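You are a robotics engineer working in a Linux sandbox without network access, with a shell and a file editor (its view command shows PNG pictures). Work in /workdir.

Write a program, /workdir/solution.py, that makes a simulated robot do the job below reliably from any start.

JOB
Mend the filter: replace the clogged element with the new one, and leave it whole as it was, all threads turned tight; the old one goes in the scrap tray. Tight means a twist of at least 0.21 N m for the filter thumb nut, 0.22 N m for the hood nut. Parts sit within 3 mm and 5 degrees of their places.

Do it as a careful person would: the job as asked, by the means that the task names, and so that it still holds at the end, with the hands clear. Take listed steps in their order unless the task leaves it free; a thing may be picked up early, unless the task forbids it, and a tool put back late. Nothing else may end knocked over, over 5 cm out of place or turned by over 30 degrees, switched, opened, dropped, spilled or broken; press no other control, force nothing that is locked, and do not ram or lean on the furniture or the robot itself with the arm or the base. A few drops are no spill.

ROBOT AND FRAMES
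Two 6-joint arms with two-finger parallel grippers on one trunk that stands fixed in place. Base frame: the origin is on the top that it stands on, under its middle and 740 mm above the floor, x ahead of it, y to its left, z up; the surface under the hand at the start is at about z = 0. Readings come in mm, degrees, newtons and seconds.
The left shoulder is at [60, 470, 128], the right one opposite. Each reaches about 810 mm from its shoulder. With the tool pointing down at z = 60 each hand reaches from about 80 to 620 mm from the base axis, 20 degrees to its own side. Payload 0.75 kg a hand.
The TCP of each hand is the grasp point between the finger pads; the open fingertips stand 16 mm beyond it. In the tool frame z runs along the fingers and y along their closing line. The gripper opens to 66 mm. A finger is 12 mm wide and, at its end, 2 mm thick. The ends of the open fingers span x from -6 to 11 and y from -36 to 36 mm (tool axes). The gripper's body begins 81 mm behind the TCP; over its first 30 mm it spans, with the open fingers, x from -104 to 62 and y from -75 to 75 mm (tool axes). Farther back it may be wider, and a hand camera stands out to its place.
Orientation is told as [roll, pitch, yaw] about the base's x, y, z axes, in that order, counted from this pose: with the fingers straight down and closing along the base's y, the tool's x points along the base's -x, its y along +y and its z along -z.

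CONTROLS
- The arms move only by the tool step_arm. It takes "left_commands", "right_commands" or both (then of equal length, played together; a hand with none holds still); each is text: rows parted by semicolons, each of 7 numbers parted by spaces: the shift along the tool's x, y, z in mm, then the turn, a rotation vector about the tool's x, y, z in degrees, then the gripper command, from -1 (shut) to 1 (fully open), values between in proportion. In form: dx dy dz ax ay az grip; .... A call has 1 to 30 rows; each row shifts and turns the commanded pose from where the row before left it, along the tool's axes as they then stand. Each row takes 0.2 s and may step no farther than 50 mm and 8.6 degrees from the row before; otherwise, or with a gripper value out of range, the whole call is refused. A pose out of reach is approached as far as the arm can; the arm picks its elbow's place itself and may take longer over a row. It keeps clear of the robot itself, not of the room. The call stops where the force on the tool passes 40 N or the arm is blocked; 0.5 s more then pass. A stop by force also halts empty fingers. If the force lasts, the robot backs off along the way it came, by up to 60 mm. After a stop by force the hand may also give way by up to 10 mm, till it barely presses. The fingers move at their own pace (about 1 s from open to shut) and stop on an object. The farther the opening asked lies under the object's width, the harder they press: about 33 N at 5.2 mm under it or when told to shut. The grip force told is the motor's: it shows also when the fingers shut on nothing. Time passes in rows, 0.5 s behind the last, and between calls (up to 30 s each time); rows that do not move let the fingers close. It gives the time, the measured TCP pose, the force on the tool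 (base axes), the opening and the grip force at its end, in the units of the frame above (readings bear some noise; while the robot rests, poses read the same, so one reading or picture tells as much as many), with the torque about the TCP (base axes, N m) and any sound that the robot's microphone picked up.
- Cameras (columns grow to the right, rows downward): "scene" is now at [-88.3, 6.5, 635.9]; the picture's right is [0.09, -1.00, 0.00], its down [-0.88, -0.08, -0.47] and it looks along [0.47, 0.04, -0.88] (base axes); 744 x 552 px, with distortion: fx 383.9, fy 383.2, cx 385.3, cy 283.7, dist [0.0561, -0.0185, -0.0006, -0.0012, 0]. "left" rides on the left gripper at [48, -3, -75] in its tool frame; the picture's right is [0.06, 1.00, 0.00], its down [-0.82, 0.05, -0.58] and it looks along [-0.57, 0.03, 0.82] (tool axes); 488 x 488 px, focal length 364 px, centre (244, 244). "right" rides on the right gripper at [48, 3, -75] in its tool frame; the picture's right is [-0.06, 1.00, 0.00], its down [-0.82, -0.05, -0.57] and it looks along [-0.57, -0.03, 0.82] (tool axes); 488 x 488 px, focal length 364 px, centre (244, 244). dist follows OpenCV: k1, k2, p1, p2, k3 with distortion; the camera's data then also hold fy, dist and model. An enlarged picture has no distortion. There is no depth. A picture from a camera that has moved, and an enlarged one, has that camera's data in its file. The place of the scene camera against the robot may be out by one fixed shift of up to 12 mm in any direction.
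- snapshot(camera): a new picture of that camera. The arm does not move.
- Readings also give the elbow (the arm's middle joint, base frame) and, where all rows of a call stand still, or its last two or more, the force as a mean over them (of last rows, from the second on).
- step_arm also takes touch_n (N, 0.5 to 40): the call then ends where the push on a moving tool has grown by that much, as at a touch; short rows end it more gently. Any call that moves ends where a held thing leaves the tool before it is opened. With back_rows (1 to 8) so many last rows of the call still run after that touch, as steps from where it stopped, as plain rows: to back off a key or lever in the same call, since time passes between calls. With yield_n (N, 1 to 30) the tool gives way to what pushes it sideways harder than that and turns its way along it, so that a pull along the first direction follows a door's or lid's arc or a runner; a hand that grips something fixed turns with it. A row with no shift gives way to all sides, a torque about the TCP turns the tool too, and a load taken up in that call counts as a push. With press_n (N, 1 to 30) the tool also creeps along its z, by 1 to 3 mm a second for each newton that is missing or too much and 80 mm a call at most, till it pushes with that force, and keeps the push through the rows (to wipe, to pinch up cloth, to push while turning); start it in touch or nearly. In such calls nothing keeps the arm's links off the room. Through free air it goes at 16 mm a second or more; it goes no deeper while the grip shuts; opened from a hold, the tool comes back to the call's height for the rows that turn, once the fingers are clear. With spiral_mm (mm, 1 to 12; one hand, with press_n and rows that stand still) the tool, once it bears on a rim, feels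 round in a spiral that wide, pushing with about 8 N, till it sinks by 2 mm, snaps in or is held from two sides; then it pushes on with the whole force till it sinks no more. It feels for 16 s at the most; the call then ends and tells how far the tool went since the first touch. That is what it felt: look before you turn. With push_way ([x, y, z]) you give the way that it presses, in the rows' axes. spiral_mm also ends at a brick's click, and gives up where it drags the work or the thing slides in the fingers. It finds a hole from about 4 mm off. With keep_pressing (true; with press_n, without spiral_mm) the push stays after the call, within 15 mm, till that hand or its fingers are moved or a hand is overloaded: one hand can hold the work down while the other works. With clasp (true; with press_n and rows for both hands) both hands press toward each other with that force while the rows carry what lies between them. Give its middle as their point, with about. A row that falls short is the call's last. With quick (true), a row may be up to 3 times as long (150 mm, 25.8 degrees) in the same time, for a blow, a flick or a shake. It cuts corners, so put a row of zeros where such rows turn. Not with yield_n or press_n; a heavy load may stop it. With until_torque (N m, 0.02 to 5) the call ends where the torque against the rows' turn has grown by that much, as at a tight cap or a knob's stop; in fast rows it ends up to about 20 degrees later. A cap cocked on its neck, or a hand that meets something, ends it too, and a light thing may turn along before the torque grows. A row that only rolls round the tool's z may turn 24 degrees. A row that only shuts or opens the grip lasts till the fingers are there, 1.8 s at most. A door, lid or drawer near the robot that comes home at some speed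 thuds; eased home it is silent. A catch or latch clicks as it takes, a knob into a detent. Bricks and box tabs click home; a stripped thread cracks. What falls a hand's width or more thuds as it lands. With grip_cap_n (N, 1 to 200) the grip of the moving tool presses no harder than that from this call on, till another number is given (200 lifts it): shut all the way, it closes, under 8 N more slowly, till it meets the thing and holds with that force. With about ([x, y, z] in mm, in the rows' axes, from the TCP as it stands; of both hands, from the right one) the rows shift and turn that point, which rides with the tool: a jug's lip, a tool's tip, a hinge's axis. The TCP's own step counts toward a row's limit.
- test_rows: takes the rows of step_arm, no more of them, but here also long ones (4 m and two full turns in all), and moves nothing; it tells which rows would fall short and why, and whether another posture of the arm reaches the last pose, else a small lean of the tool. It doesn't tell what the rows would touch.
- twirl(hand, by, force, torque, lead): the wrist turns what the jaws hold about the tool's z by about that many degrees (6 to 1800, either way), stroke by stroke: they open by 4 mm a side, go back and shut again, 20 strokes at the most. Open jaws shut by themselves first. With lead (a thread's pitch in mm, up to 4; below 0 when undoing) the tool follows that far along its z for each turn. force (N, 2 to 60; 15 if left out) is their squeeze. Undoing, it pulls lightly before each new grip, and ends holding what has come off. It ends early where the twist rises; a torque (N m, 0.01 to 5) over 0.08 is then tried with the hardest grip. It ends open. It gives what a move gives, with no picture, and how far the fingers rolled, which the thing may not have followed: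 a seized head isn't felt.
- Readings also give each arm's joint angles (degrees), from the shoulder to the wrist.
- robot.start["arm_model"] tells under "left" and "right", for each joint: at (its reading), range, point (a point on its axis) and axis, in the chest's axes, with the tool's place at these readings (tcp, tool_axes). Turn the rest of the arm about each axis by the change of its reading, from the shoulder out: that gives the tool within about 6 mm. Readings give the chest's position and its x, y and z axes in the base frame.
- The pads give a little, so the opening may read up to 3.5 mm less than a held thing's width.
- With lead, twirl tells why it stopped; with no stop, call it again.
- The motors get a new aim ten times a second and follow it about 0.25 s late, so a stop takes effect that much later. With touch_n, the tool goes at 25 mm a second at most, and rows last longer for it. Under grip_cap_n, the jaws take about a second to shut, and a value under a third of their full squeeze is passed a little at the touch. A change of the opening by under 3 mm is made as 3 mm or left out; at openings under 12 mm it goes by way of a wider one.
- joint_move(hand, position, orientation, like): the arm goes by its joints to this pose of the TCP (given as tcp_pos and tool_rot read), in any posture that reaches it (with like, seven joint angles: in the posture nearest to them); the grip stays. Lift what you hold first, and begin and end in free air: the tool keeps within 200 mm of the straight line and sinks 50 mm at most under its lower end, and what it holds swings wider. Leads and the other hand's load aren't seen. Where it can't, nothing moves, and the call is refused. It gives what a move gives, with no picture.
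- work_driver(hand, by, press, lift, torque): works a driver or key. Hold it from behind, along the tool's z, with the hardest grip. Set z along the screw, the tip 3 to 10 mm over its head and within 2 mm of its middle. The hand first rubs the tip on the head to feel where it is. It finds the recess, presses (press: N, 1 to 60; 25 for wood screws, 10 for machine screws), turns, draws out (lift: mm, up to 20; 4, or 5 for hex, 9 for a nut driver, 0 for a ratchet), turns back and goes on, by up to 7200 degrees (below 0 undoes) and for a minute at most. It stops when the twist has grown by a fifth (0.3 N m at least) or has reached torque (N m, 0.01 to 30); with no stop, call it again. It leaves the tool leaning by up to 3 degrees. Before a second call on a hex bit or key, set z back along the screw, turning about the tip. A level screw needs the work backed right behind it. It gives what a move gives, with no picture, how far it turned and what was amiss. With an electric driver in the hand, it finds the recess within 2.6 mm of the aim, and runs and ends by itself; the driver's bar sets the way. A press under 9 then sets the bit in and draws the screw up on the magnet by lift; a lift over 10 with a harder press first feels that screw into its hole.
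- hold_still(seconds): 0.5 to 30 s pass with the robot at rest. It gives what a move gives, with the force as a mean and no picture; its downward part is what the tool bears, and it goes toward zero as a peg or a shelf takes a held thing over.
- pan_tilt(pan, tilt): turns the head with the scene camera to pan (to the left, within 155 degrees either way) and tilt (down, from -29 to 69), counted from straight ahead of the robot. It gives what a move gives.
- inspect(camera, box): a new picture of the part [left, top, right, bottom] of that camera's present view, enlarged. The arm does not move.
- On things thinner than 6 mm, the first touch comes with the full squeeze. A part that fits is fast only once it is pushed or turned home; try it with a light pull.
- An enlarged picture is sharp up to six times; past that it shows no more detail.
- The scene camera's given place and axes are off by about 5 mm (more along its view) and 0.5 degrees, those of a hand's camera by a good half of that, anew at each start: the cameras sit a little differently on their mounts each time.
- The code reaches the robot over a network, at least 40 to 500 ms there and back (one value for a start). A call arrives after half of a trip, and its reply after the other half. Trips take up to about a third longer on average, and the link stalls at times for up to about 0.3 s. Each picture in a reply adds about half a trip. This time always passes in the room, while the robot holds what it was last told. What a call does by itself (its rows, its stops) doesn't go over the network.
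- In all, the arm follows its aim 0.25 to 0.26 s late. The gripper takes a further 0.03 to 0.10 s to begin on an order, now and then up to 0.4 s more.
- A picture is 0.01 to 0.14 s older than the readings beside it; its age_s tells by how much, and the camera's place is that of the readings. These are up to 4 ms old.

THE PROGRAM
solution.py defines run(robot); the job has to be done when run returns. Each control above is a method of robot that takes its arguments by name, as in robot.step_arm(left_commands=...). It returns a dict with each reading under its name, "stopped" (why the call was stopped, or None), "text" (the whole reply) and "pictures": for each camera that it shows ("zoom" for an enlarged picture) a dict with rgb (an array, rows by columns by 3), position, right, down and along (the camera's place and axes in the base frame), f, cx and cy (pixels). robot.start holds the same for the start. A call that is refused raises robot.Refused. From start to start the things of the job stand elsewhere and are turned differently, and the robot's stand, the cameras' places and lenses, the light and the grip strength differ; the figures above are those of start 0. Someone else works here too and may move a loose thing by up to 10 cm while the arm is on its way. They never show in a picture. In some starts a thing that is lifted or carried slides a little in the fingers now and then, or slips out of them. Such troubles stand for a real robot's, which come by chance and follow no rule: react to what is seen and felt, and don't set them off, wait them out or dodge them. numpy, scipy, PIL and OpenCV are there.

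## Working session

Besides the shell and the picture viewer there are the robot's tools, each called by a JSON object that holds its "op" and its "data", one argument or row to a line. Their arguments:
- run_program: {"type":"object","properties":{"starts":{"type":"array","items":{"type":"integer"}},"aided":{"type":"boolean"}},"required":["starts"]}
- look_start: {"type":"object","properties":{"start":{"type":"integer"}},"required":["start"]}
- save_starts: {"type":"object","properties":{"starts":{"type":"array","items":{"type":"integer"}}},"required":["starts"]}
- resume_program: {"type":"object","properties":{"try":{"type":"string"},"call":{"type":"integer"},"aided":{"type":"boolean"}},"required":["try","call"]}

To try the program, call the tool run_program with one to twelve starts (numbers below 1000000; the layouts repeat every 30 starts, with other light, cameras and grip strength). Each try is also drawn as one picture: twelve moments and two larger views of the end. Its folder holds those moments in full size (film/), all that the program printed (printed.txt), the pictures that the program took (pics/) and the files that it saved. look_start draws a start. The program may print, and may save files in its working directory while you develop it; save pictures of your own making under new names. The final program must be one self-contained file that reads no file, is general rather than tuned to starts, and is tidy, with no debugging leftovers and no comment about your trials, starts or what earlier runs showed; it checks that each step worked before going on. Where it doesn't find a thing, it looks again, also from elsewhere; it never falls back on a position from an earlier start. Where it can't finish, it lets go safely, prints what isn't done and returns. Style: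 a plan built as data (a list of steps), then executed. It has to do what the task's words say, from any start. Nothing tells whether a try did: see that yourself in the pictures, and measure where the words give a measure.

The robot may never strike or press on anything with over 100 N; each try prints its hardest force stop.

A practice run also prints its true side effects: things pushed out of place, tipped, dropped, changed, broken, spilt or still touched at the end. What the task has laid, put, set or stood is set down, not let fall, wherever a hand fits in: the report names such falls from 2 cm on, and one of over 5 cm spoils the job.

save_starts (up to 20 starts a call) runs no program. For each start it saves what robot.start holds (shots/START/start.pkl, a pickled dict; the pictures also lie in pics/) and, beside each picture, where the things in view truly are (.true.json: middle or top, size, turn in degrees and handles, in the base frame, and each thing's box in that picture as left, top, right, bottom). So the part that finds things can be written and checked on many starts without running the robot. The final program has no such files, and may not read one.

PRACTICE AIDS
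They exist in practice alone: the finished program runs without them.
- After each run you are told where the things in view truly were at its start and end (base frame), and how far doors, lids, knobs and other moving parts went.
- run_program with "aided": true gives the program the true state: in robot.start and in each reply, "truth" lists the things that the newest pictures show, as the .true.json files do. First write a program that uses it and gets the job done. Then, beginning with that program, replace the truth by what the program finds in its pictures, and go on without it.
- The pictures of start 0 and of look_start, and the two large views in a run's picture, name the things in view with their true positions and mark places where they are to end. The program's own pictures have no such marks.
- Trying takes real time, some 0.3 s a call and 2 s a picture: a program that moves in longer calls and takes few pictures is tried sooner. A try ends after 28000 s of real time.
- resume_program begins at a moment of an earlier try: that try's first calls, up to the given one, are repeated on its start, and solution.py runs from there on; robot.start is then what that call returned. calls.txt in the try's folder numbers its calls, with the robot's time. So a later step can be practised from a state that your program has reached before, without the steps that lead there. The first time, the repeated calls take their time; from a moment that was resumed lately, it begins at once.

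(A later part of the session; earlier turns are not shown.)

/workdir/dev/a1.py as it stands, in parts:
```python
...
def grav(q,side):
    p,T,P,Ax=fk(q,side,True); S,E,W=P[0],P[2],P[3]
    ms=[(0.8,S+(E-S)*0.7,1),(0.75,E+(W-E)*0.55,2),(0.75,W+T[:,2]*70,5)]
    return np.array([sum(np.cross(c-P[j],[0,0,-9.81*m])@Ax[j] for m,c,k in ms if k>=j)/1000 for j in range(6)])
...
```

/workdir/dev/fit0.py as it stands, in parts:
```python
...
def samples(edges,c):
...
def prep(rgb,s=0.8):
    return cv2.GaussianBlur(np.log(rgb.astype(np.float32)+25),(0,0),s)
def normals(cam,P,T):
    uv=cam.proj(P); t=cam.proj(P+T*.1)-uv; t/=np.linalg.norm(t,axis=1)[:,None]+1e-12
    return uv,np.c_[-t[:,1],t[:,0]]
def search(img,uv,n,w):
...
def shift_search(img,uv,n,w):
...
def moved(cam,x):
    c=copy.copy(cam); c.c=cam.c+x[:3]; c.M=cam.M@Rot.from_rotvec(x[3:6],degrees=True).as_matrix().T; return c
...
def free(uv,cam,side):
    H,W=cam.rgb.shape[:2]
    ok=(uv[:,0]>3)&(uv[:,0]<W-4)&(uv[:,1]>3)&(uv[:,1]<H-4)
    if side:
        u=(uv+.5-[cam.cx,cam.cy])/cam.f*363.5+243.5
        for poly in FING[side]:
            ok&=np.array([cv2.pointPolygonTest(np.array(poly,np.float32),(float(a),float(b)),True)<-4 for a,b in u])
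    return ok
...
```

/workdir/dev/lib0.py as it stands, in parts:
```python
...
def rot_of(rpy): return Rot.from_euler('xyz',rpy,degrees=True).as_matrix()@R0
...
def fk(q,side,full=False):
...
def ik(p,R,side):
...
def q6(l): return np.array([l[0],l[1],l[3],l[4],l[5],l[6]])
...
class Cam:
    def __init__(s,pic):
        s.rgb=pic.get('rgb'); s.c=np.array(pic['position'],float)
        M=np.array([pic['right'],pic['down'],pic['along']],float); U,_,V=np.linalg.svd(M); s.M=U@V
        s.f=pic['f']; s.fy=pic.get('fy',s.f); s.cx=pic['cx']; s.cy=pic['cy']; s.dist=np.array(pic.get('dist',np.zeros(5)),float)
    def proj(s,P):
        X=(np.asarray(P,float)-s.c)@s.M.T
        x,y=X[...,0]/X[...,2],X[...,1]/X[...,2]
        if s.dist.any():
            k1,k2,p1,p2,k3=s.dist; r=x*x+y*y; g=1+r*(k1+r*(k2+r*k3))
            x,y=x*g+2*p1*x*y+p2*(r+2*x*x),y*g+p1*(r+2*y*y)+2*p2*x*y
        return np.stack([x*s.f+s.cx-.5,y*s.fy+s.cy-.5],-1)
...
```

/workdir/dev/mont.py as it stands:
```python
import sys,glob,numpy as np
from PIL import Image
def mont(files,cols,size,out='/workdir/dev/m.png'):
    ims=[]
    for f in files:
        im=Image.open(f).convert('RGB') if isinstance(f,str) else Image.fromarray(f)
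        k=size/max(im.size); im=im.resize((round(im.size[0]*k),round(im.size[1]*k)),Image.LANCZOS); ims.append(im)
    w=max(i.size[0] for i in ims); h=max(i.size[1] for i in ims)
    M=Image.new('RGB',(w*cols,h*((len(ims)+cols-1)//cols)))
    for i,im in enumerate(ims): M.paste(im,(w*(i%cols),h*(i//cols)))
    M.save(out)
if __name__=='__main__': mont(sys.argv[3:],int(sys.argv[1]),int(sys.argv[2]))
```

```bash
cd /workdir/dev; cat > a9.py <<'EOF'
from fit0 import *
from mont import mont
V=pickle.load(open('VF.pkl','rb'))
def pts(t,w):
    return [np.array([t[0],w/2+t[1],t[2]]),np.array([t[3],w/2+t[4],t[5]]),np.array([t[6],w/2+t[7],t[2]]),np.array([t[8],w/2+t[9],-8]),np.array([t[10],w/2+t[11],-40])]
def edges(t,w):
    A,B,E,C,D=pts(t,w); out=[]
    for m in(1,-1):
        k=np.array([1,m,1]); out+=[('l',A*k,B*k,8),('l',E*k,C*k,25),('l',B*k,D*k,30)]
    return out
t=np.array([5,0,17,-4.7,0,17,5,1.5,10.5,12,-21.5,2.7])
X={v['key']:np.zeros(6) for v in V}
for v in V: v['img']=prep(v['cam'].rgb)
def res(v,x,t):
    P,T,I=samples(edges(t,v['w']),np.zeros(3)); k,tg,n=v['m']
    return ((moved(v['cam'],x).proj(P[k])-tg)*n).sum(1)
def match(v,w):
    c=moved(v['cam'],X[v['key']]); P,T,I=samples(edges(t,v['w']),np.zeros(3)); uv,n=normals(c,P,T)
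    k=np.where(free(uv,c,None))[0]
    if w>10:
        tg=uv.copy()
        for grp in (I<3,I>=3):
            g=grp&free(uv,c,None); s,_=shift_search(prep(c.rgb,2),uv[g],n[g],25); tg[grp]+=s
        v['m']=(k,tg[k],n[k]); return
    d,g=search(v['img'],uv[k],n[k],w); ok=g>.04; k=k[ok]; v['m']=(k,uv[k]+n[k]*d[ok,None],n[k])
sig=np.array([2,2,2,.2,.2,.2])
for w in (25,8,6,4,3,2,2):
    for v in V: match(v,w)
    for it in range(4):
        fs=max(.3,w/6); H=np.eye(12)*.01; b=np.zeros(12); U={}
        for key in X:
            G=[v for v in V if v['key']==key]; x=X[key]
            f=lambda x,t:np.concatenate([res(v,x,t) for v in G])
            r=f(x,t); wt=1/np.sqrt(1+(r/fs)**2)/fs/3
            Jx=np.vstack([np.array([(f(x+e*.01,t)-r)/.01 for e in np.eye(6)]).T*wt[:,None],np.diag(1/sig)])
            Jd=np.vstack([np.array([(f(x,t+e*.01)-r)/.01 for e in np.eye(12)]).T*wt[:,None],np.zeros((6,12))])
            rr=np.r_[r*wt,x/sig]; Pi=np.linalg.pinv(Jx); J2=Jd-Jx@Pi@Jd; H+=J2.T@J2; b+=J2.T@rr; U[key]=(Pi@rr,Pi@Jd)
        st=-np.linalg.solve(H,b)*(w<10); t=t+st
        for key in X: X[key]=X[key]-U[key][0]-U[key][1]@st
    print(w,t,np.percentile([np.median(np.abs(res(v,X[v['key']],t))) for v in V],[50,90,100]))
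for side in ('left','right'):
    A=np.array([x for k,x in X.items() if k[1]==side]); print(side,A.mean(0),A.std(0),np.abs(A).max(0))
for k in X:
    if k[0] in (0,14,13,7): print(k,X[k])
EOF
time python3 a9.py
```

```text
25 [  5.    0.   17.   -4.7   0.   17.    5.    1.5  10.5  12.  -21.5   2.7] [1.27 2.52 6.92]
8 [ 25.87   0.04  16.58  -1.86  -0.08  16.38   7.7    2.33  12.72  12.81 -22.33   5.53] [0.22 0.43 1.75]
6 [ 26.11   0.05  16.73  -1.95  -0.01  16.46   7.69   2.17  12.65  13.01 -22.44   5.66] [0.19 0.33 1.24]
4 [ 26.4    0.13  16.86  -1.97   0.01  16.5    7.67   2.08  12.68  12.91 -22.46   5.68] [0.14 0.22 0.54]
3 [ 25.66   0.26  17.08  -1.96   0.01  16.52   7.63   1.95  12.7   12.81 -22.48   5.7 ] [0.11 0.18 0.4 ]
2 [ 22.85   0.27  17.12  -1.95   0.    16.52   7.63   1.92  12.73  12.74 -22.52   5.72] [0.08 0.13 0.29]
2 [ 22.9    0.25  17.01  -1.94  -0.    16.5    7.65   1.95  12.73  12.71 -22.51   5.71] [0.08 0.13 0.26]
left [-0.16 -0.36  0.01 -0.03 -0.01 -0.1 ] [2.27 1.65 2.5  0.13 0.07 0.16] [4.69 4.65 5.12 0.38 0.18 0.37]
right [ 0.16  0.19 -0.01  0.1   0.01  0.08] [2.05 1.58 2.37 0.15 0.08 0.15] [4.85 3.58 5.43 0.54 0.17 0.39]
(14, 'left', 'o') [-1.7   0.3   2.56 -0.02  0.02 -0.07]
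(14, 'right', 'o') [ 2.8   0.1  -1.41  0.46  0.17  0.12]
(7, 'left', 'o') [ 4.58 -3.16 -3.03  0.38 -0.01 -0.1 ]
(7, 'right', 'o') [-1.36 -1.35  2.1   0.54 -0.08 -0.15]
(0, 'left', 's') [ 2.66 -0.14 -3.84  0.04 -0.08 -0.37]
(0, 'right', 's') [0.66 0.75 1.24 0.17 0.   0.12]
(7, 'left', 's') [ 4.69 -3.31 -3.18  0.28 -0.06 -0.11]
(7, 'right', 's') [-1.36 -1.55  1.83  0.36 -0.06 -0.17]
(13, 'left', 's') [-1.6  -0.01 -1.75 -0.05 -0.07  0.09]
(13, 'right', 's') [ 1.31  0.31  3.13 -0.05  0.08  0.07]
(14, 'left', 's') [-1.57  0.3   2.5  -0.03 -0.07 -0.05]
(14, 'right', 's') [ 2.92 -0.19 -1.31  0.27  0.06  0.06]
real	0m11.598s
user	0m14.207s
sys	0m0.969s
```

```bash
cd /workdir/dev; cat > a10.py <<'EOF'
from a1 import *
for s in (0,14,13,7):
    side,F,LOG,pics=pickle.load(open(f'../runs/007_start{s}/log.pkl','rb'))
    rows=[];prev=None
    for tag,r,cp,cR in LOG[1:]:
        q=ik(np.array(r[side+'_tcp_pos']),rot_of(r[side+'_tool_rot']),side); qc=ik(cp,cR,side)
        if q is None: q=q6(r[side+'_joint angles'])
        p,T,P,Ax=fk(q,side,True); Fo=np.array(r[side+'_ft_force']); To=np.array(r[side+'_wrist_torque'])
        ta=[np.cross(a,p-o)@Fo/1000+a@To for o,a in zip(P,Ax)]
        tb=[np.cross(a,P[3]-o)@Fo/1000 for o,a in zip(P[:3],Ax)]+[a@To for a in Ax[3:]]
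        tc=[np.cross(a,p-o)@Fo/1000 for o,a in zip(P[:3],Ax)]+[a@To for a in Ax[3:]]
        if prev is not None: rows.append((qc-q,q-prev,grav(q,side),ta,tb,tc))
        prev=q
    D,V,G,TA,TB,TC=map(np.array,zip(*rows))
    print('start',s)
    for j in range(6):
        k=np.abs(V[:,j])>.8; sg=np.sign(V[k,j]); o=''
        for T in (TA,TB,TC):
            X=np.c_[np.ones(k.sum()),sg]; c=np.linalg.lstsq(X,T[k,j],rcond=None)[0]; o+=' | %5.2f %5.2f sd %.2f'%(*c,(T[k,j]-X@c).std())
        print('  ',j,o)
EOF
python3 a10.py
```

```text
start 0
   0  |  0.05 -0.22 sd 0.48 | -0.02 -0.24 sd 0.20 |  0.05 -0.22 sd 0.50
   1  |  0.63  0.72 sd 1.93 |  0.84 -2.57 sd 0.48 |  0.66  0.82 sd 2.03
   2  | -0.13 -4.46 sd 2.45 |  0.30 -1.44 sd 0.67 | -0.17 -4.53 sd 2.55
   3  | -0.04 -0.03 sd 0.17 | -0.01 -0.06 sd 0.04 | -0.01 -0.06 sd 0.04
   4  | -0.58  0.81 sd 3.65 | -0.00 -0.36 sd 0.08 | -0.00 -0.36 sd 0.08
   5  |  0.00 -0.02 sd 0.02 |  0.00 -0.02 sd 0.02 |  0.00 -0.02 sd 0.02
start 14
   0  | -0.02 -0.22 sd 0.30 |  0.00 -0.22 sd 0.20 | -0.01 -0.22 sd 0.32
   1  |  0.62  0.12 sd 1.22 |  0.64 -1.86 sd 0.45 |  0.69  0.20 sd 1.29
   2  |  0.19 -3.50 sd 1.30 |  0.22 -1.61 sd 0.39 |  0.21 -3.58 sd 1.39
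   3  |  0.01 -0.06 sd 0.18 | -0.00 -0.07 sd 0.03 | -0.00 -0.07 sd 0.03
   4  |  0.03  0.21 sd 2.29 | -0.01 -0.34 sd 0.09 | -0.01 -0.34 sd 0.09
   5  | -0.00 -0.03 sd 0.03 | -0.00 -0.03 sd 0.03 | -0.00 -0.03 sd 0.03
start 13
   0  |  0.03 -0.28 sd 0.40 |  0.02 -0.31 sd 0.22 |  0.03 -0.29 sd 0.40
   1  |  0.48  0.29 sd 1.38 |  0.63 -1.95 sd 0.71 |  0.50  0.41 sd 1.45
   2  | -0.06 -3.53 sd 1.65 |  0.20 -1.45 sd 0.57 | -0.07 -3.59 sd 1.81
   3  |  0.02 -0.05 sd 0.24 |  0.00 -0.09 sd 0.04 |  0.00 -0.09 sd 0.04
   4  | -0.05  0.48 sd 2.57 |  0.01 -0.30 sd 0.14 |  0.01 -0.30 sd 0.14
   5  | -0.00 -0.03 sd 0.03 | -0.00 -0.03 sd 0.03 | -0.00 -0.03 sd 0.03
start 7
   0  |  0.03 -0.28 sd 0.34 |  0.03 -0.28 sd 0.22 |  0.04 -0.28 sd 0.34
   1  |  0.31 -0.17 sd 1.36 |  0.56 -2.21 sd 0.43 |  0.31 -0.18 sd 1.50
   2  | -0.05 -3.10 sd 1.60 |  0.19 -1.44 sd 0.41 | -0.05 -3.17 sd 1.66
   3  |  0.02 -0.09 sd 0.20 |  0.01 -0.07 sd 0.04 |  0.01 -0.07 sd 0.04
   4  | -0.28  0.24 sd 2.31 | -0.00 -0.30 sd 0.13 | -0.00 -0.30 sd 0.13
   5  | -0.00 -0.03 sd 0.03 | -0.00 -0.03 sd 0.03 | -0.00 -0.03 sd 0.03
```

```bash
mkdir -p /workdir/dev/src; cd /workdir/dev/src; cat > 1_geometry.py <<'EOF'
"""Mend the mist filter: take it apart, swap the clogged element for the new one, build it up again.

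Lengths are in mm, angles in degrees, forces in N. Poses are 4 x 4 matrices; a part's frame lies
in the middle of its underside, with z along its axis.
"""
from dataclasses import dataclass
from itertools import product

import cv2
import numpy as np
from numpy.linalg import inv, norm
from scipy.optimize import least_squares
from scipy.spatial.transform import Rotation


class Trouble(Exception):
    """A step did not work out."""


# ---------------------------------------------------------------- geometry

UP = np.array([0.0, 0.0, 1.0])
FINGERS_DOWN = np.diag([-1.0, 1.0, -1.0])


def pose(place=(0, 0, 0), axes=np.eye(3)):
    matrix = np.eye(4)
    matrix[:3, :3], matrix[:3, 3] = axes, place
    return matrix


def spin(axis, degrees):
    """Rotation matrix about axis 0, 1 or 2."""
    c, s = np.cos(np.radians(degrees)), np.sin(np.radians(degrees))
    i, j = (axis + 1) % 3, (axis + 2) % 3
    matrix = np.eye(3)
    matrix[i, i], matrix[i, j], matrix[j, i], matrix[j, j] = c, -s, s, c
    return matrix


def turned(vector):
    return Rotation.from_rotvec(vector, degrees=True).as_matrix()


def turn_of(axes):
    return Rotation.from_matrix(axes).as_rotvec(degrees=True)


def carried(frame, points):
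    """Points given in a frame, told in that frame's parent."""
    return np.asarray(points, float) @ frame[:3, :3].T + frame[:3, 3]


def shifted(frame, by):
    return pose(frame[:3, 3] + by, frame[:3, :3])


def nudged(frame, change):
    """The frame shifted by change[:3] and turned about its origin by change[3:], in the parent's axes."""
    return pose(frame[:3, 3] + change[:3], turned(change[3:6]) @ frame[:3, :3])


def tilt_of(frame):
    return np.degrees(np.arccos(np.clip(frame[2, 2], -1, 1)))


def bearing(vector):
    return np.degrees(np.arctan2(vector[1], vector[0]))


def tool_axes(heading, lean=0.0):
    """Fingers down, the camera looking toward the heading, the fingertips leaning that way too."""
    return spin(2, heading) @ spin(1, -lean) @ FINGERS_DOWN


def between(start, end, share):
    turn = turn_of(end[:3, :3] @ start[:3, :3].T)
    return nudged(start, share * np.r_[end[:3, 3] - start[:3, 3], turn])


EOF
cat > 2_parts.py <<'EOF'
# ---------------------------------------------------------------- the things of the job

@dataclass(frozen=True)
class Shape:
    """A round thing as a pile of tiers (radius, from z, to z), and other edges that it shows."""
    name: str
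    tiers: tuple = ()
    rings: tuple = ()           # further round edges: (radius, z)
    lines: tuple = ()           # straight edges: (from, to)
    seat: float = 0.0           # height of its underside in the whole filter
    width: float = 0.0          # where the fingers take it
    tips: float = 0.0           # height of the fingertips then, over its underside
    weight: float = 0.0

    @property
    def height(self):
        return max(top for _, _, top in self.tiers)

    @property
    def radius(self):
        return max(radius for radius, _, _ in self.tiers)


def rectangle(x, y, z):
    corners = [(x, y, z), (-x, y, z), (-x, -y, z), (x, -y, z)]
    return tuple(zip(corners, corners[1:] + corners[:1]))


ROD_TOP = 162.0
BASE = Shape("filter base", ((40, 6, 20), (32, 20, 28), (12.5, 28, 34), (4, 34, 122), (3, 122, ROD_TOP)),
             lines=rectangle(49.8, 64.8, 6))
ELEMENT = dict(tiers=((25, 0, 3.5), (23.5, 3.5, 41.5), (25, 41.5, 45)), rings=((13, 45),),
               seat=28, width=50, tips=35, weight=0.3)
OLD_ELEMENT = Shape("clogged element", **ELEMENT)
NEW_ELEMENT = Shape("new element", **ELEMENT)
BAFFLE = Shape("baffle disc", ((27, 0, 9),), ((5.5, 9),), seat=73, width=54, tips=1.5, weight=0.3)
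CHARCOAL = Shape("charcoal cartridge", ((23, 0, 20),), ((5.5, 20),), seat=82, width=46, tips=3, weight=0.3)
CLAMP = Shape("clamp disc", ((20, 0, 9),), ((5.5, 9),), seat=102, width=40, tips=1.5, weight=0.3)
THUMB_NUT = Shape("filter thumb nut", ((8, 0, 4), (14, 4, 13)), ((4.5, 13),), seat=111, width=28, tips=2, weight=0.3)
HOOD = Shape("filter hood", ((37.5, 111, 114.5), (14, 114.5, 130)), ((4.5, 130),), seat=20, width=28, tips=118, weight=1.0)
HOOD_NUT = Shape("hood nut", ((9, 0, 7.5), (18, 7.5, 18.2), (16.2, 18.2, 20)), seat=150, width=36, tips=2, weight=0.2)
STACK = (OLD_ELEMENT, BAFFLE, CHARCOAL, CLAMP, THUMB_NUT, HOOD, HOOD_NUT)


EOF
cat > 3_vision.py <<'EOF'
# ---------------------------------------------------------------- seeing

class View:
    """A picture with its camera. The mask tells which pixels show the room, not the fingers."""

    def __init__(self, picture, frame=None):
        self.rgb = np.asarray(picture["rgb"], np.float32)
        self.frame = camera_frame(picture) if frame is None else frame
        self.focal = np.array([picture["f"], picture.get("fy", picture["f"])], float)
        self.centre = np.array([picture["cx"], picture["cy"]], float) - 0.5
        self.distortion = np.array(picture.get("dist", np.zeros(5)), float)
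        self.smooth = cv2.GaussianBlur(self.rgb, (0, 0), 0.7)
        self.mask = np.zeros(self.rgb.shape[:2], np.uint8)
        self.mask[3:-3, 3:-3] = 1
        self.slopes = {}

    def project(self, points, frame=None):
        frame = self.frame if frame is None else frame
        local = (points - frame[:3, 3]) @ frame[:3, :3]
        flat = local[..., :2] / np.maximum(local[..., 2:], 1.0)
        if self.distortion.any():
            square = np.minimum((flat ** 2).sum(-1, keepdims=True), 3.0)
            flat = flat * (1 + square * (self.distortion[0] + square * self.distortion[1]))
        return flat * self.focal + self.centre

    def across(self, points, tangents):
        """Pixels of edge points, and the unit vectors across the edge there."""
        pixels = self.project(points)
        along = self.project(points + 0.1 * tangents) - pixels
        along /= norm(along, axis=-1, keepdims=True) + 1e-12
        return pixels, np.stack([-along[..., 1], along[..., 0]], -1)

    def cells(self, pixels):
        rows, columns = self.mask.shape
        whole = np.rint(pixels).astype(int)
        return np.clip(whole[..., 1], 0, rows - 1), np.clip(whole[..., 0], 0, columns - 1)

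    def shows(self, pixels):
        return self.mask[self.cells(pixels)] > 0

    def scale_at(self, point):
        """Pixels a millimetre."""
        return self.focal[0] / max((point - self.frame[:3, 3]) @ self.frame[:3, 2], 20.0)

    def slope(self, blur):
        """Per pixel: strength of the edge times (cos, sin) of twice its normal's angle."""
        if blur not in self.slopes:
            image = cv2.GaussianBlur(np.log(self.rgb + 25), (0, 0), blur)
            dx, dy = (cv2.Sobel(image, -1, *order) * blur / 8 for order in ((1, 0), (0, 1)))
            field = np.stack([(dx * dx - dy * dy).mean(2), 2 * (dx * dy).mean(2)], -1)
            size = norm(field, axis=2, keepdims=True) + 1e-12
            self.slopes[blur] = field / size * np.minimum(np.sqrt(size) / 0.05, 1) * self.mask[..., None]
        return self.slopes[blur]

    def nearest_edges(self, pixels, normals, reach):
        """How far along each normal the picture's edge lies, and whether there is one."""
        steps = np.arange(-np.ceil(reach) - 1, np.ceil(reach) + 1.1, 0.5)
        sideways = normals[:, ::-1] * [1, -1]
        profile = 0
        for aside in (-1.2, 0, 1.2):
            spots = ((pixels + aside * sideways)[:, None] + normals[:, None] * steps[:, None]).astype(np.float32)
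            profile = profile + cv2.remap(self.smooth, spots, None, cv2.INTER_LINEAR, borderMode=cv2.BORDER_REPLICATE) / 3
        jump = norm(profile[:, 2:] - profile[:, :-2], axis=2)
        before, here, after = jump[:, :-2], jump[:, 1:-1], jump[:, 2:]
        contrast = here / (profile[:, 2:-2].mean(2) + 25)
        merit = np.minimum(contrast, 0.2) * ((here >= before) & (here > after)) * np.exp(-(steps[2:-2] / reach) ** 2)
        best = np.arange(len(pixels)), merit.argmax(1)
        fine = (before - after)[best] / np.minimum((before + after - 2 * here)[best], -1e-6)
        return steps[2:-2][best[1]] + np.clip(fine, -1, 1) / 4, (merit[best] > 0) & (contrast[best] > 0.04)


def camera_frame(picture):
    left, _, right = np.linalg.svd(np.array([picture["right"], picture["down"], picture["along"]], float).T)
    return pose(picture["position"], left @ right)


def edge_points(shape, eye, gap):
    """Points on a shape's edges and outline as seen from the eye, about gap apart, and their tangents."""
    points, tangents = [], []
    lines, rings = list(shape.lines), list(shape.rings)
    for radius, foot, top in shape.tiers:
        rings += [(radius, foot), (radius, top)] if top - foot > 2 else [(radius, top)]
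        if top - foot > 4:
            spread = np.degrees(np.arccos(min(radius / max(norm(eye[:2]), 1e-6), 1.0)))
            for side in (-spread, spread):
                rim = spin(2, bearing(eye) + side)[:, 0] * radius
                lines.append((rim + foot * UP, rim + top * UP))
    for radius, z in rings:
        angle = np.linspace(0, 2 * np.pi, max(int(2 * np.pi * radius / gap), 12), endpoint=False)
        points.append(np.stack([radius * np.cos(angle), radius * np.sin(angle), z + 0 * angle], 1))
        tangents.append(np.stack([-np.sin(angle), np.cos(angle), 0 * angle], 1))
    for start, end in lines:
        way = np.subtract(end, start)
        shares = np.linspace(0, 1, max(int(norm(way) / gap), 2) + 2)[1:-1, None]
        points.append(start + shares * way)
        tangents.append(np.tile(way / norm(way), (len(shares), 1)))
    return np.vstack(points), np.vstack(tangents)


def hidden(points, eye, things):
    """Which points lie behind or within one of the things, each a (shape, frame)."""
    covered = np.zeros(len(points), bool)
    for shape, frame in things:
        back = inv(frame)
        start = carried(back, eye)
        rays = carried(back, points) - start + 1e-9
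        square, dot = (rays[:, :2] ** 2).sum(1), rays[:, :2] @ start[:2]
        for radius, foot, top in shape.tiers:
            root = dot ** 2 - square * (start[:2] @ start[:2] - (radius - 0.3) ** 2)
            half = np.sqrt(np.maximum(root, 0))
            ends = (np.array([[foot - 0.01], [top - 0.2]]) - start[2]) / rays[:, 2]
            enter = np.maximum(np.maximum((-dot - half) / square, ends.min(0)), 0)
            leave = np.minimum(np.minimum((-dot + half) / square, ends.max(0)), 1)
            covered |= (root > 0) & (enter < leave - 0.002)
    return covered


def visible_edges(view, things, others=(), gap=2.5):
    """The edge points of the things that neither they nor the others hide, with their tangents."""
    eye = view.frame[:3, 3]
    points, tangents = [], []
    for shape, frame in things:
        own, along = edge_points(shape, carried(inv(frame), eye), gap)
        points.append(carried(frame, own))
        tangents.append(along @ frame[:3, :3].T)
    points, tangents = np.vstack(points), np.vstack(tangents)
    seen = ~hidden(points, eye, list(things) + list(others))
    return points[seen], tangents[seen]


def best_shift(view, points, tangents, shifts, grid):
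    """Of the shifts, which lie grid apart, the one that lays the edges best on the picture's, and its score."""
    middle = shifts.mean(0)
    _, normals = view.across(points + middle, tangents)
    doubled = np.stack([normals[:, 0] ** 2 - normals[:, 1] ** 2, 2 * normals[:, 0] * normals[:, 1]], -1)
    blur = max(round(0.6 * grid * view.scale_at(points.mean(0) + middle) * 2) / 2, 1.0)
    cells = view.cells(view.project(points + shifts[:, None]))
    counted = np.maximum(view.mask[cells].sum(1), 0.6 * len(points))
    scores = (view.slope(blur)[cells] * doubled).sum((1, 2)) / counted
    return shifts[scores.argmax()], scores.max()


def lattice(reach, grid):
    """Shifts up to reach = (x, y, z) either way."""
    steps = [np.arange(-(r // grid), r // grid + 1) * grid for r in reach]
    return np.stack(np.meshgrid(*steps), -1).reshape(-1, 3).astype(float)


@dataclass
class Match:
    """Edge points of a model and the lines in a picture on which they were found."""
    view: View
    points: np.ndarray
    spots: np.ndarray
    normals: np.ndarray
    sought: int

    def misses(self, move=np.eye(4), camera=None):
        return ((self.view.project(carried(move, self.points), camera) - self.spots) * self.normals).sum(1)


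def match_edges(view, points, tangents, reach):
    pixels, normals = view.across(points, tangents)
    shown = view.shows(pixels)
    if shown.sum() < 12:
        return Match(view, points[:0], pixels[:0], normals[:0], 12)
    points, pixels, normals = points[shown], pixels[shown], normals[shown]
    off, found = view.nearest_edges(pixels, normals, reach)
    return Match(view, points[found], (pixels + normals * off[:, None])[found], normals[found], len(points))


def solve(misses, start, leeway, noise):
    """Robust fit: the misses, in pixels, count less beyond noise; leeway is each value's likely size."""
    values = np.array(start, float)
    steps = np.diag(np.minimum(leeway, 1.0) * 1e-3)
    for _ in range(4):
        now = misses(values)
        slopes = np.stack([(misses(values + step) - now) / step.sum() for step in steps], 1)
        weights = 1 / (1 + (now / noise) ** 2) / (3 * noise) ** 2
        values -= np.linalg.solve(slopes.T * weights @ slopes + np.diag(1 / np.square(leeway)),
                                  slopes.T * weights @ now + values / np.square(leeway))
    return values


def fit(view, things, leeway, others=(), reaches=(5, 3, 2, 1.5, 1.5)):
    """Move the things as one, within the leeway, onto the picture's edges.

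    Gives the move and the share of their edges that the picture bears out.
    """
    shape, frame = things[0]
    pivot = pose(carried(frame, UP * shape.height / 2))
    change, back = np.zeros(6), inv(pivot)
    for reach in reaches:
        move = nudged(pivot, change) @ back
        match = match_edges(view, *visible_edges(view, [(s, move @ f) for s, f in things], others), reach)
        if len(match.points) < 12:
            return move, 0.0
        undo = back @ inv(move)
        change = solve(lambda x: match.misses(nudged(pivot, x) @ undo), change, leeway, reach / 4)
    close = np.abs(match.misses(nudged(pivot, change) @ undo)) < 0.9
    return nudged(pivot, change) @ back, close.sum() / max(match.sought, 40)


def locate(view, things, reach, leeway, others=(), grid=1.5):
    """Search within reach = (x, y, z) of where the things are thought to be, then fit them."""
    points, tangents = visible_edges(view, things, others, 3.5)
    if len(points) < 12:
        return np.eye(4), 0.0
    jump = pose(best_shift(view, points, tangents, lattice(reach, grid), grid)[0])
    move, share = fit(view, [(shape, jump @ frame) for shape, frame in things], leeway, others)
    return move @ jump, share


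def finger_corners(width, side):
    """In the tool frame: the tip's far and near inner corners, its near outer one, and points up two edges."""
    corners = np.array([(-1.95, 0, 16.5), (7.65, 0.1, 16.5), (7.65, 1.95, 16.5), (12.7, 12.7, -8), (-22.5, 5.7, -40)])
    return (corners + [0, width / 2, 0]) * [1, side, 1]


def mask_fingers(view, tool, width):
    for side in (1, -1):
        far, near, outer, back, inner = finger_corners(width, side)
        outline = [far, near, outer, outer + 2.2 * (back - outer), (0, side * (width / 2 + 30), -55), far + 1.4 * (inner - far)]
        polygon = np.rint(view.project(carried(tool, outline))).astype(np.int32)
        cv2.fillPoly(view.mask, [polygon], 0)
        cv2.polylines(view.mask, [polygon], True, 0, 7)


def camera_on_tool(picture, given, width):
    """Where a hand camera truly sits on its tool, found from the fingers in its picture."""
    view, edges = View(picture, given), []
    for side in (1, -1):
        far, near, outer, back, inner = finger_corners(width, side)
        edges += [(near, far), (outer, back), (far, inner)]
    points, tangents = edge_points(Shape("fingers", lines=tuple(edges)), UP, 1.2)
    start = np.r_[-best_shift(view, points, tangents, lattice((8, 8, 8), 1.0), 1.0)[0], 0, 0, 0]
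    change = start
    for reach in (5, 3, 2, 1.5):
        view.frame = nudged(given, change)
        match = match_edges(view, points, tangents, reach)
        change = solve(lambda x: match.misses(camera=nudged(given, x)), change, [3, 3, 3, 0.25, 0.25, 0.25], reach / 4)
    share = (np.abs(match.misses(camera=nudged(given, change))) < 0.9).sum() / match.sought
    return nudged(given, change), share


EOF
cat > 4_arm.py <<'EOF'
# ---------------------------------------------------------------- the arms

UPPER_ARM, FOREARM, HAND, ELBOW_CRANK = 305.85, 300.0, 199.7, 11.23
FLANGE = spin(1, 90)
LOWEST = np.array([-170, -95, 30, -170, 15, -168])          # joint angles that moves keep within
HIGHEST = np.array([170, 66, 170, 170, 122, 168])
STIFFNESS = np.array([1.3, 2.3, 3.2, 0.4, 1.3, 0.15])       # N m a degree
FULL_OPENING = 66.0
TIP = 16.5                                                  # fingertips beyond the TCP


class Arm:
    """One arm, moved in joint angles with its sag and friction made up for.

    A joint rests anywhere within a band round its command. `way` tells for each joint at which
    end of the band (-1 to 1) it is being pulled, and `drift` what else it was seen to lag when
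    going down and up. `offsets` and `shift` lead from the readings to the true pose.
    """

    def __init__(self, robot, side):
        self.robot, self.side = robot, side
        self.mirror = 1 if side == "right" else -1
        self.shoulder = np.array([60.0, -470.0 * self.mirror, 128.0])
        self.offsets, self.shift = np.zeros(6), np.zeros(3)
        self.way, self.drift = np.zeros(6), np.zeros((2, 6))
        self.opening, self.load = FULL_OPENING, 0.0
        self.read(robot.start)
        self.given_mount = inv(self.forward(self.joints)) @ camera_frame(robot.start["pictures"][side])
        self.mount = self.given_mount
        self.resync()

    # kinematics

    def links(self, joints):
        """Points on and directions of the six axes, and the tool's pose."""
        waist = spin(2, self.mirror * joints[0])
        elbow = self.shoulder + waist @ spin(1, joints[1] + ELBOW_CRANK)[:, 2] * UPPER_ARM
        forearm = waist @ spin(1, joints[1] + joints[2] - 90)
        wrist = elbow + forearm[:, 0] * FOREARM
        rolled = forearm @ spin(0, self.mirror * joints[3])
        hand = rolled @ spin(1, joints[4])
        tool = pose(wrist + hand[:, 0] * HAND, hand @ spin(0, self.mirror * joints[5]) @ FLANGE)
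        axes = [self.mirror * UP, waist[:, 1], waist[:, 1], self.mirror * forearm[:, 0], rolled[:, 1], self.mirror * hand[:, 0]]
        return np.array([self.shoulder, self.shoulder, elbow, wrist, wrist, wrist]), np.array(axes), tool

    def forward(self, joints):
        return self.links(joints)[2]

    def inverse(self, tool):
        wrist = tool[:3, 3] - tool[:3, 2] * HAND - self.shoulder
        bend = np.arccos(np.clip((wrist @ wrist - UPPER_ARM ** 2 - FOREARM ** 2) / (2 * UPPER_ARM * FOREARM), -1, 1))
        slant = np.arctan2(norm(wrist[:2]), wrist[2]) - np.arctan2(FOREARM * np.sin(bend), UPPER_ARM + FOREARM * np.cos(bend))
        bend, slant = np.degrees([bend, slant])
        rest = (spin(2, bearing(wrist)) @ spin(1, slant + bend - 90)).T @ tool[:3, :3] @ FLANGE.T
        return np.array([self.mirror * bearing(wrist), slant - ELBOW_CRANK, bend + ELBOW_CRANK,
                         self.mirror * bearing([-rest[2, 0], rest[1, 0]]), tilt_of(rest[::-1, ::-1]),
                         self.mirror * bearing([rest[0, 2], rest[0, 1]])])

    def tool_at(self, joints):
        return shifted(self.forward(joints + self.offsets), self.shift)

    def joints_for(self, tool):
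        return self.inverse(shifted(tool, -self.shift)) - self.offsets

    def reaches(self, tool):
        joints = self.joints_for(tool)
        return bool(np.all(joints > LOWEST) and np.all(joints < HIGHEST))

    def heading_to(self, place):
        return bearing(np.asarray(place)[:2] - self.shoulder[:2])

    @property
    def tool(self):
        return self.tool_at(self.joints)

    # sag and friction

    def give(self, joints, force):
        """How far the command has to lead each joint for the tool to push with this force."""
        points, axes, tool = self.links(joints)
        return np.cross(axes, tool[:3, 3] - points) @ force / 1000 / STIFFNESS

    def band(self, joints):
        """The middle and the half width of each joint's band."""
        points, _, tool = self.links(joints)
        out = [norm(p[:2] - self.shoulder[:2]) / 1000 for p in (points[2], points[3], tool[:3, 3])]
        moment = 8.8 * out[0] * np.sign(joints[1] + ELBOW_CRANK) + 8.8 * out[1] + 2.6 * out[2]
        middle = np.array([0, -0.19 * moment, -0.4, 0, 0, 0]) + self.give(joints, self.load * UP)
        return middle, np.array([0.21, 0.58 + 0.07 * moment, 0.46, 0.19, 0.27, 0.2])

    def lead(self, joints, way):
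        middle, half = self.band(joints)
        return middle + way * half + (self.drift[0] * (1 - way) + self.drift[1] * (1 + way)) / 2

    def resync(self):
        """Work out the standing command from the motors' torques, after the robot has changed it."""
        points, axes, _ = self.links(self.joints)
        torques = np.r_[np.cross(axes[:3], points[3] - points[:3]) @ self.force / 1000, axes[3:] @ self.torque]
        strain = -(torques - [0, 0.6, 0.2, 0, 0, 0]) / STIFFNESS
        self.way = np.clip(strain / self.band(self.joints)[1], -1, 1)
        self.drift[:] = 0
        self.aim = self.joints + self.lead(self.joints, 0) + strain

    # talking to the robot

    def read(self, reply):
        place, angles = reply[self.side + "_tcp_pos"], reply[self.side + "_tool_rot"]
        self.joints = self.inverse(pose(place, Rotation.from_euler("xyz", angles, degrees=True).as_matrix() @ FINGERS_DOWN))
        self.force = np.array(reply[self.side + "_ft_force"], float)
        self.torque = np.array(reply[self.side + "_wrist_torque"], float)
        self.width = reply[self.side + "_gripper_width"]
        self.stopped = reply["stopped"]

    def send(self, aims, **options):
        """Command these joint angles, one set a row. Tells whether all rows ran."""
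        grip, rows, last = 2 * self.opening / FULL_OPENING - 1, [], self.forward(self.aim)
        for aim in aims:
            start, end = last, self.forward(aim)
            step = inv(start) @ end
            count = int(max(norm(step[:3, 3]) / 48, norm(turn_of(step[:3, :3])) / 8.4)) + 1
            for k in range(count):
                here = between(start, end, (k + 1) / count)
                step, last = inv(last) @ here, here
                rows.append((" ".join(f"{v:.4f}" for v in (*step[:3, 3], *turn_of(step[:3, :3]), grip)), aim))
        for first in range(0, len(rows), 30):
            batch = rows[first:first + 30]
            self.read(self.robot.step_arm(**{self.side + "_commands": "; ".join(row for row, _ in batch)}, **options))
            if self.stopped:
                self.resync()
                return False
        self.aim = np.array(aims[-1])
        return True

    def follow(self, path, learn=True, **options):
        """Lead the joints through the path, taking up their slack first."""
        aims, last = [], self.joints
        for k, joints in enumerate(path):
            ahead = path[min(k + 2, len(path) - 1)] - last
            self.way = np.where(np.abs(ahead) > 0.025, np.sign(ahead), self.way * (k > 0))
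            if k == 0:
                aims.append(last + self.lead(last, self.way))
            aims.append(joints + self.lead(joints, self.way))
            last = joints
        done = self.send(aims, **options)
        if done and learn:
            short = np.clip(last - self.joints, -1, 1)
            self.drift += 0.8 * short * np.array([np.where(self.way > 0, 0.7, 1), np.where(self.way < 0, 0.7, 1)])
        return done

    def line(self, goal, pace):
        """Joint angles along the straight way to the goal, pace a row at most, eased at both ends."""
        start = self.tool
        length = max(norm(goal[:3, 3] - start[:3, 3]), 2 * norm(turn_of(goal[:3, :3] @ start[:3, :3].T)))
        return [self.joints_for(between(start, goal, share)) for share in eased(length, pace)]

    def miss(self, goal):
        """How far the tool is from the goal: mm and degrees."""
        step = inv(self.tool) @ goal
        return norm(step[:3, 3]), norm(turn_of(step[:3, :3]))

    def go(self, goal, pace=8.0, within=0.5):
        """Go straight to the goal through free air and close in on it."""
        for _ in range(7):
            if not self.follow(self.line(goal, pace)):
                return False
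            if all(np.less(self.miss(goal), (within, within * 0.6))):
                break
        return True

    def relax(self, rows=1):
        """Put the command in the middle of the bands, where the arm neither pushes nor creeps."""
        self.way = np.zeros(6)
        return self.send([self.joints + self.lead(self.joints, self.way)] * rows)

    def grip(self, opening):
        self.opening = float(np.clip(opening, 0, FULL_OPENING))
        self.relax(5)

    def look(self):
        picture = self.robot.snapshot(camera=self.side)["pictures"][self.side]
        self.joints = self.inverse(camera_frame(picture) @ inv(self.given_mount))
        view = View(picture, self.tool @ self.mount)
        view.picture, view.joints = picture, self.joints
        mask_fingers(view, self.tool, self.width)
        return view


def eased(length, pace):
    """Shares of a way, one a row, starting and ending gently."""
    rising, step = [], min(1.5, pace)
    while 2 * sum(rising) < length:
        rising.append(step)
        step = min(2 * step, pace)
    steps = np.array(rising + rising[::-1] if length > 1.5 else [1.0])
    return np.cumsum(steps) / steps.sum()


EOF
cd ..; cat > build.sh <<'EOF'
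#!/bin/bash
# usage: build.sh [tail files...]  -> ../solution.py ; always refreshes lib.py
cd /workdir/dev
cat src/*.py > lib.py
cat lib.py "$@" > ../solution.py
EOF
chmod +x build.sh; cat src/*.py > lib.py; cat > t1.py <<'EOF'
from lib import *
import pickle,time
from a1 import grav
np.set_printoptions(precision=2,suppress=True,linewidth=170)
class Rb: pass
for s in (0,7,13,14):
    rb=Rb(); rb.start=pickle.load(open(f'../shots/{s}/start.pkl','rb'))
    for side in ('left','right'):
        a=Arm(rb,side); t=time.time()
        m,sh=camera_on_tool(rb.start['pictures'][side],a.given_mount,66)
        print(s,side,a.joints,rb.start[side+'_joint angles'][-1],m[:3,3],sh,'%.2fs'%(time.time()-t),a.band(a.joints)[0][1]/-.19,grav(a.joints,side)[1])
EOF
python3 t1.py
```

```text
0 left [ 60.33  23.64  38.4    0.06 118.68  60.36] 60.3 [ 50.41  -2.64 -79.58] 0.99375 0.12s 6.546384890779632 6.549034278480675
0 right [ 60.09  19.67  44.69  -0.09 116.18  59.95] 59.9 [ 48.16   3.56 -74.5 ] 0.99375 0.07s 6.250710478190629 6.2532155217115415
7 left [  0.06 -19.18  90.79  -0.11 108.9   -0.07] -0.2 [ 52.44  -5.71 -78.86] 1.0 0.07s 2.3857208156705005 2.386567019188673
7 right [ 36.69  -8.27  81.14  -0.06 107.55  36.67] 36.5 [ 46.11   1.35 -73.84] 0.96875 0.07s 3.5834854022424145 3.584834356781346
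13 left [  9.66  -8.96  82.    -0.12 107.48   9.63] 9.6 [ 46.13  -2.58 -77.33] 0.99375 0.07s 3.511488337592271 3.512814181559625
13 right [  0.06 -19.19  90.71  -0.1  108.88   0.12] 0.1 [ 48.84   3.   -72.66] 1.0 0.07s 2.3848347266185823 2.3856729901543896
14 left [  0.2  -19.33  90.81  -0.1  108.82   0.27] 0.2 [ 46.16  -2.23 -73.13] 1.0 0.07s 2.3692489803389765 2.370072976440054
14 right [ 49.15   0.74  71.14  -0.03 108.76  49.14] 49.1 [ 50.44   2.65 -77.11] 1.0 0.07s 4.525838196501346 4.52760662000628
```

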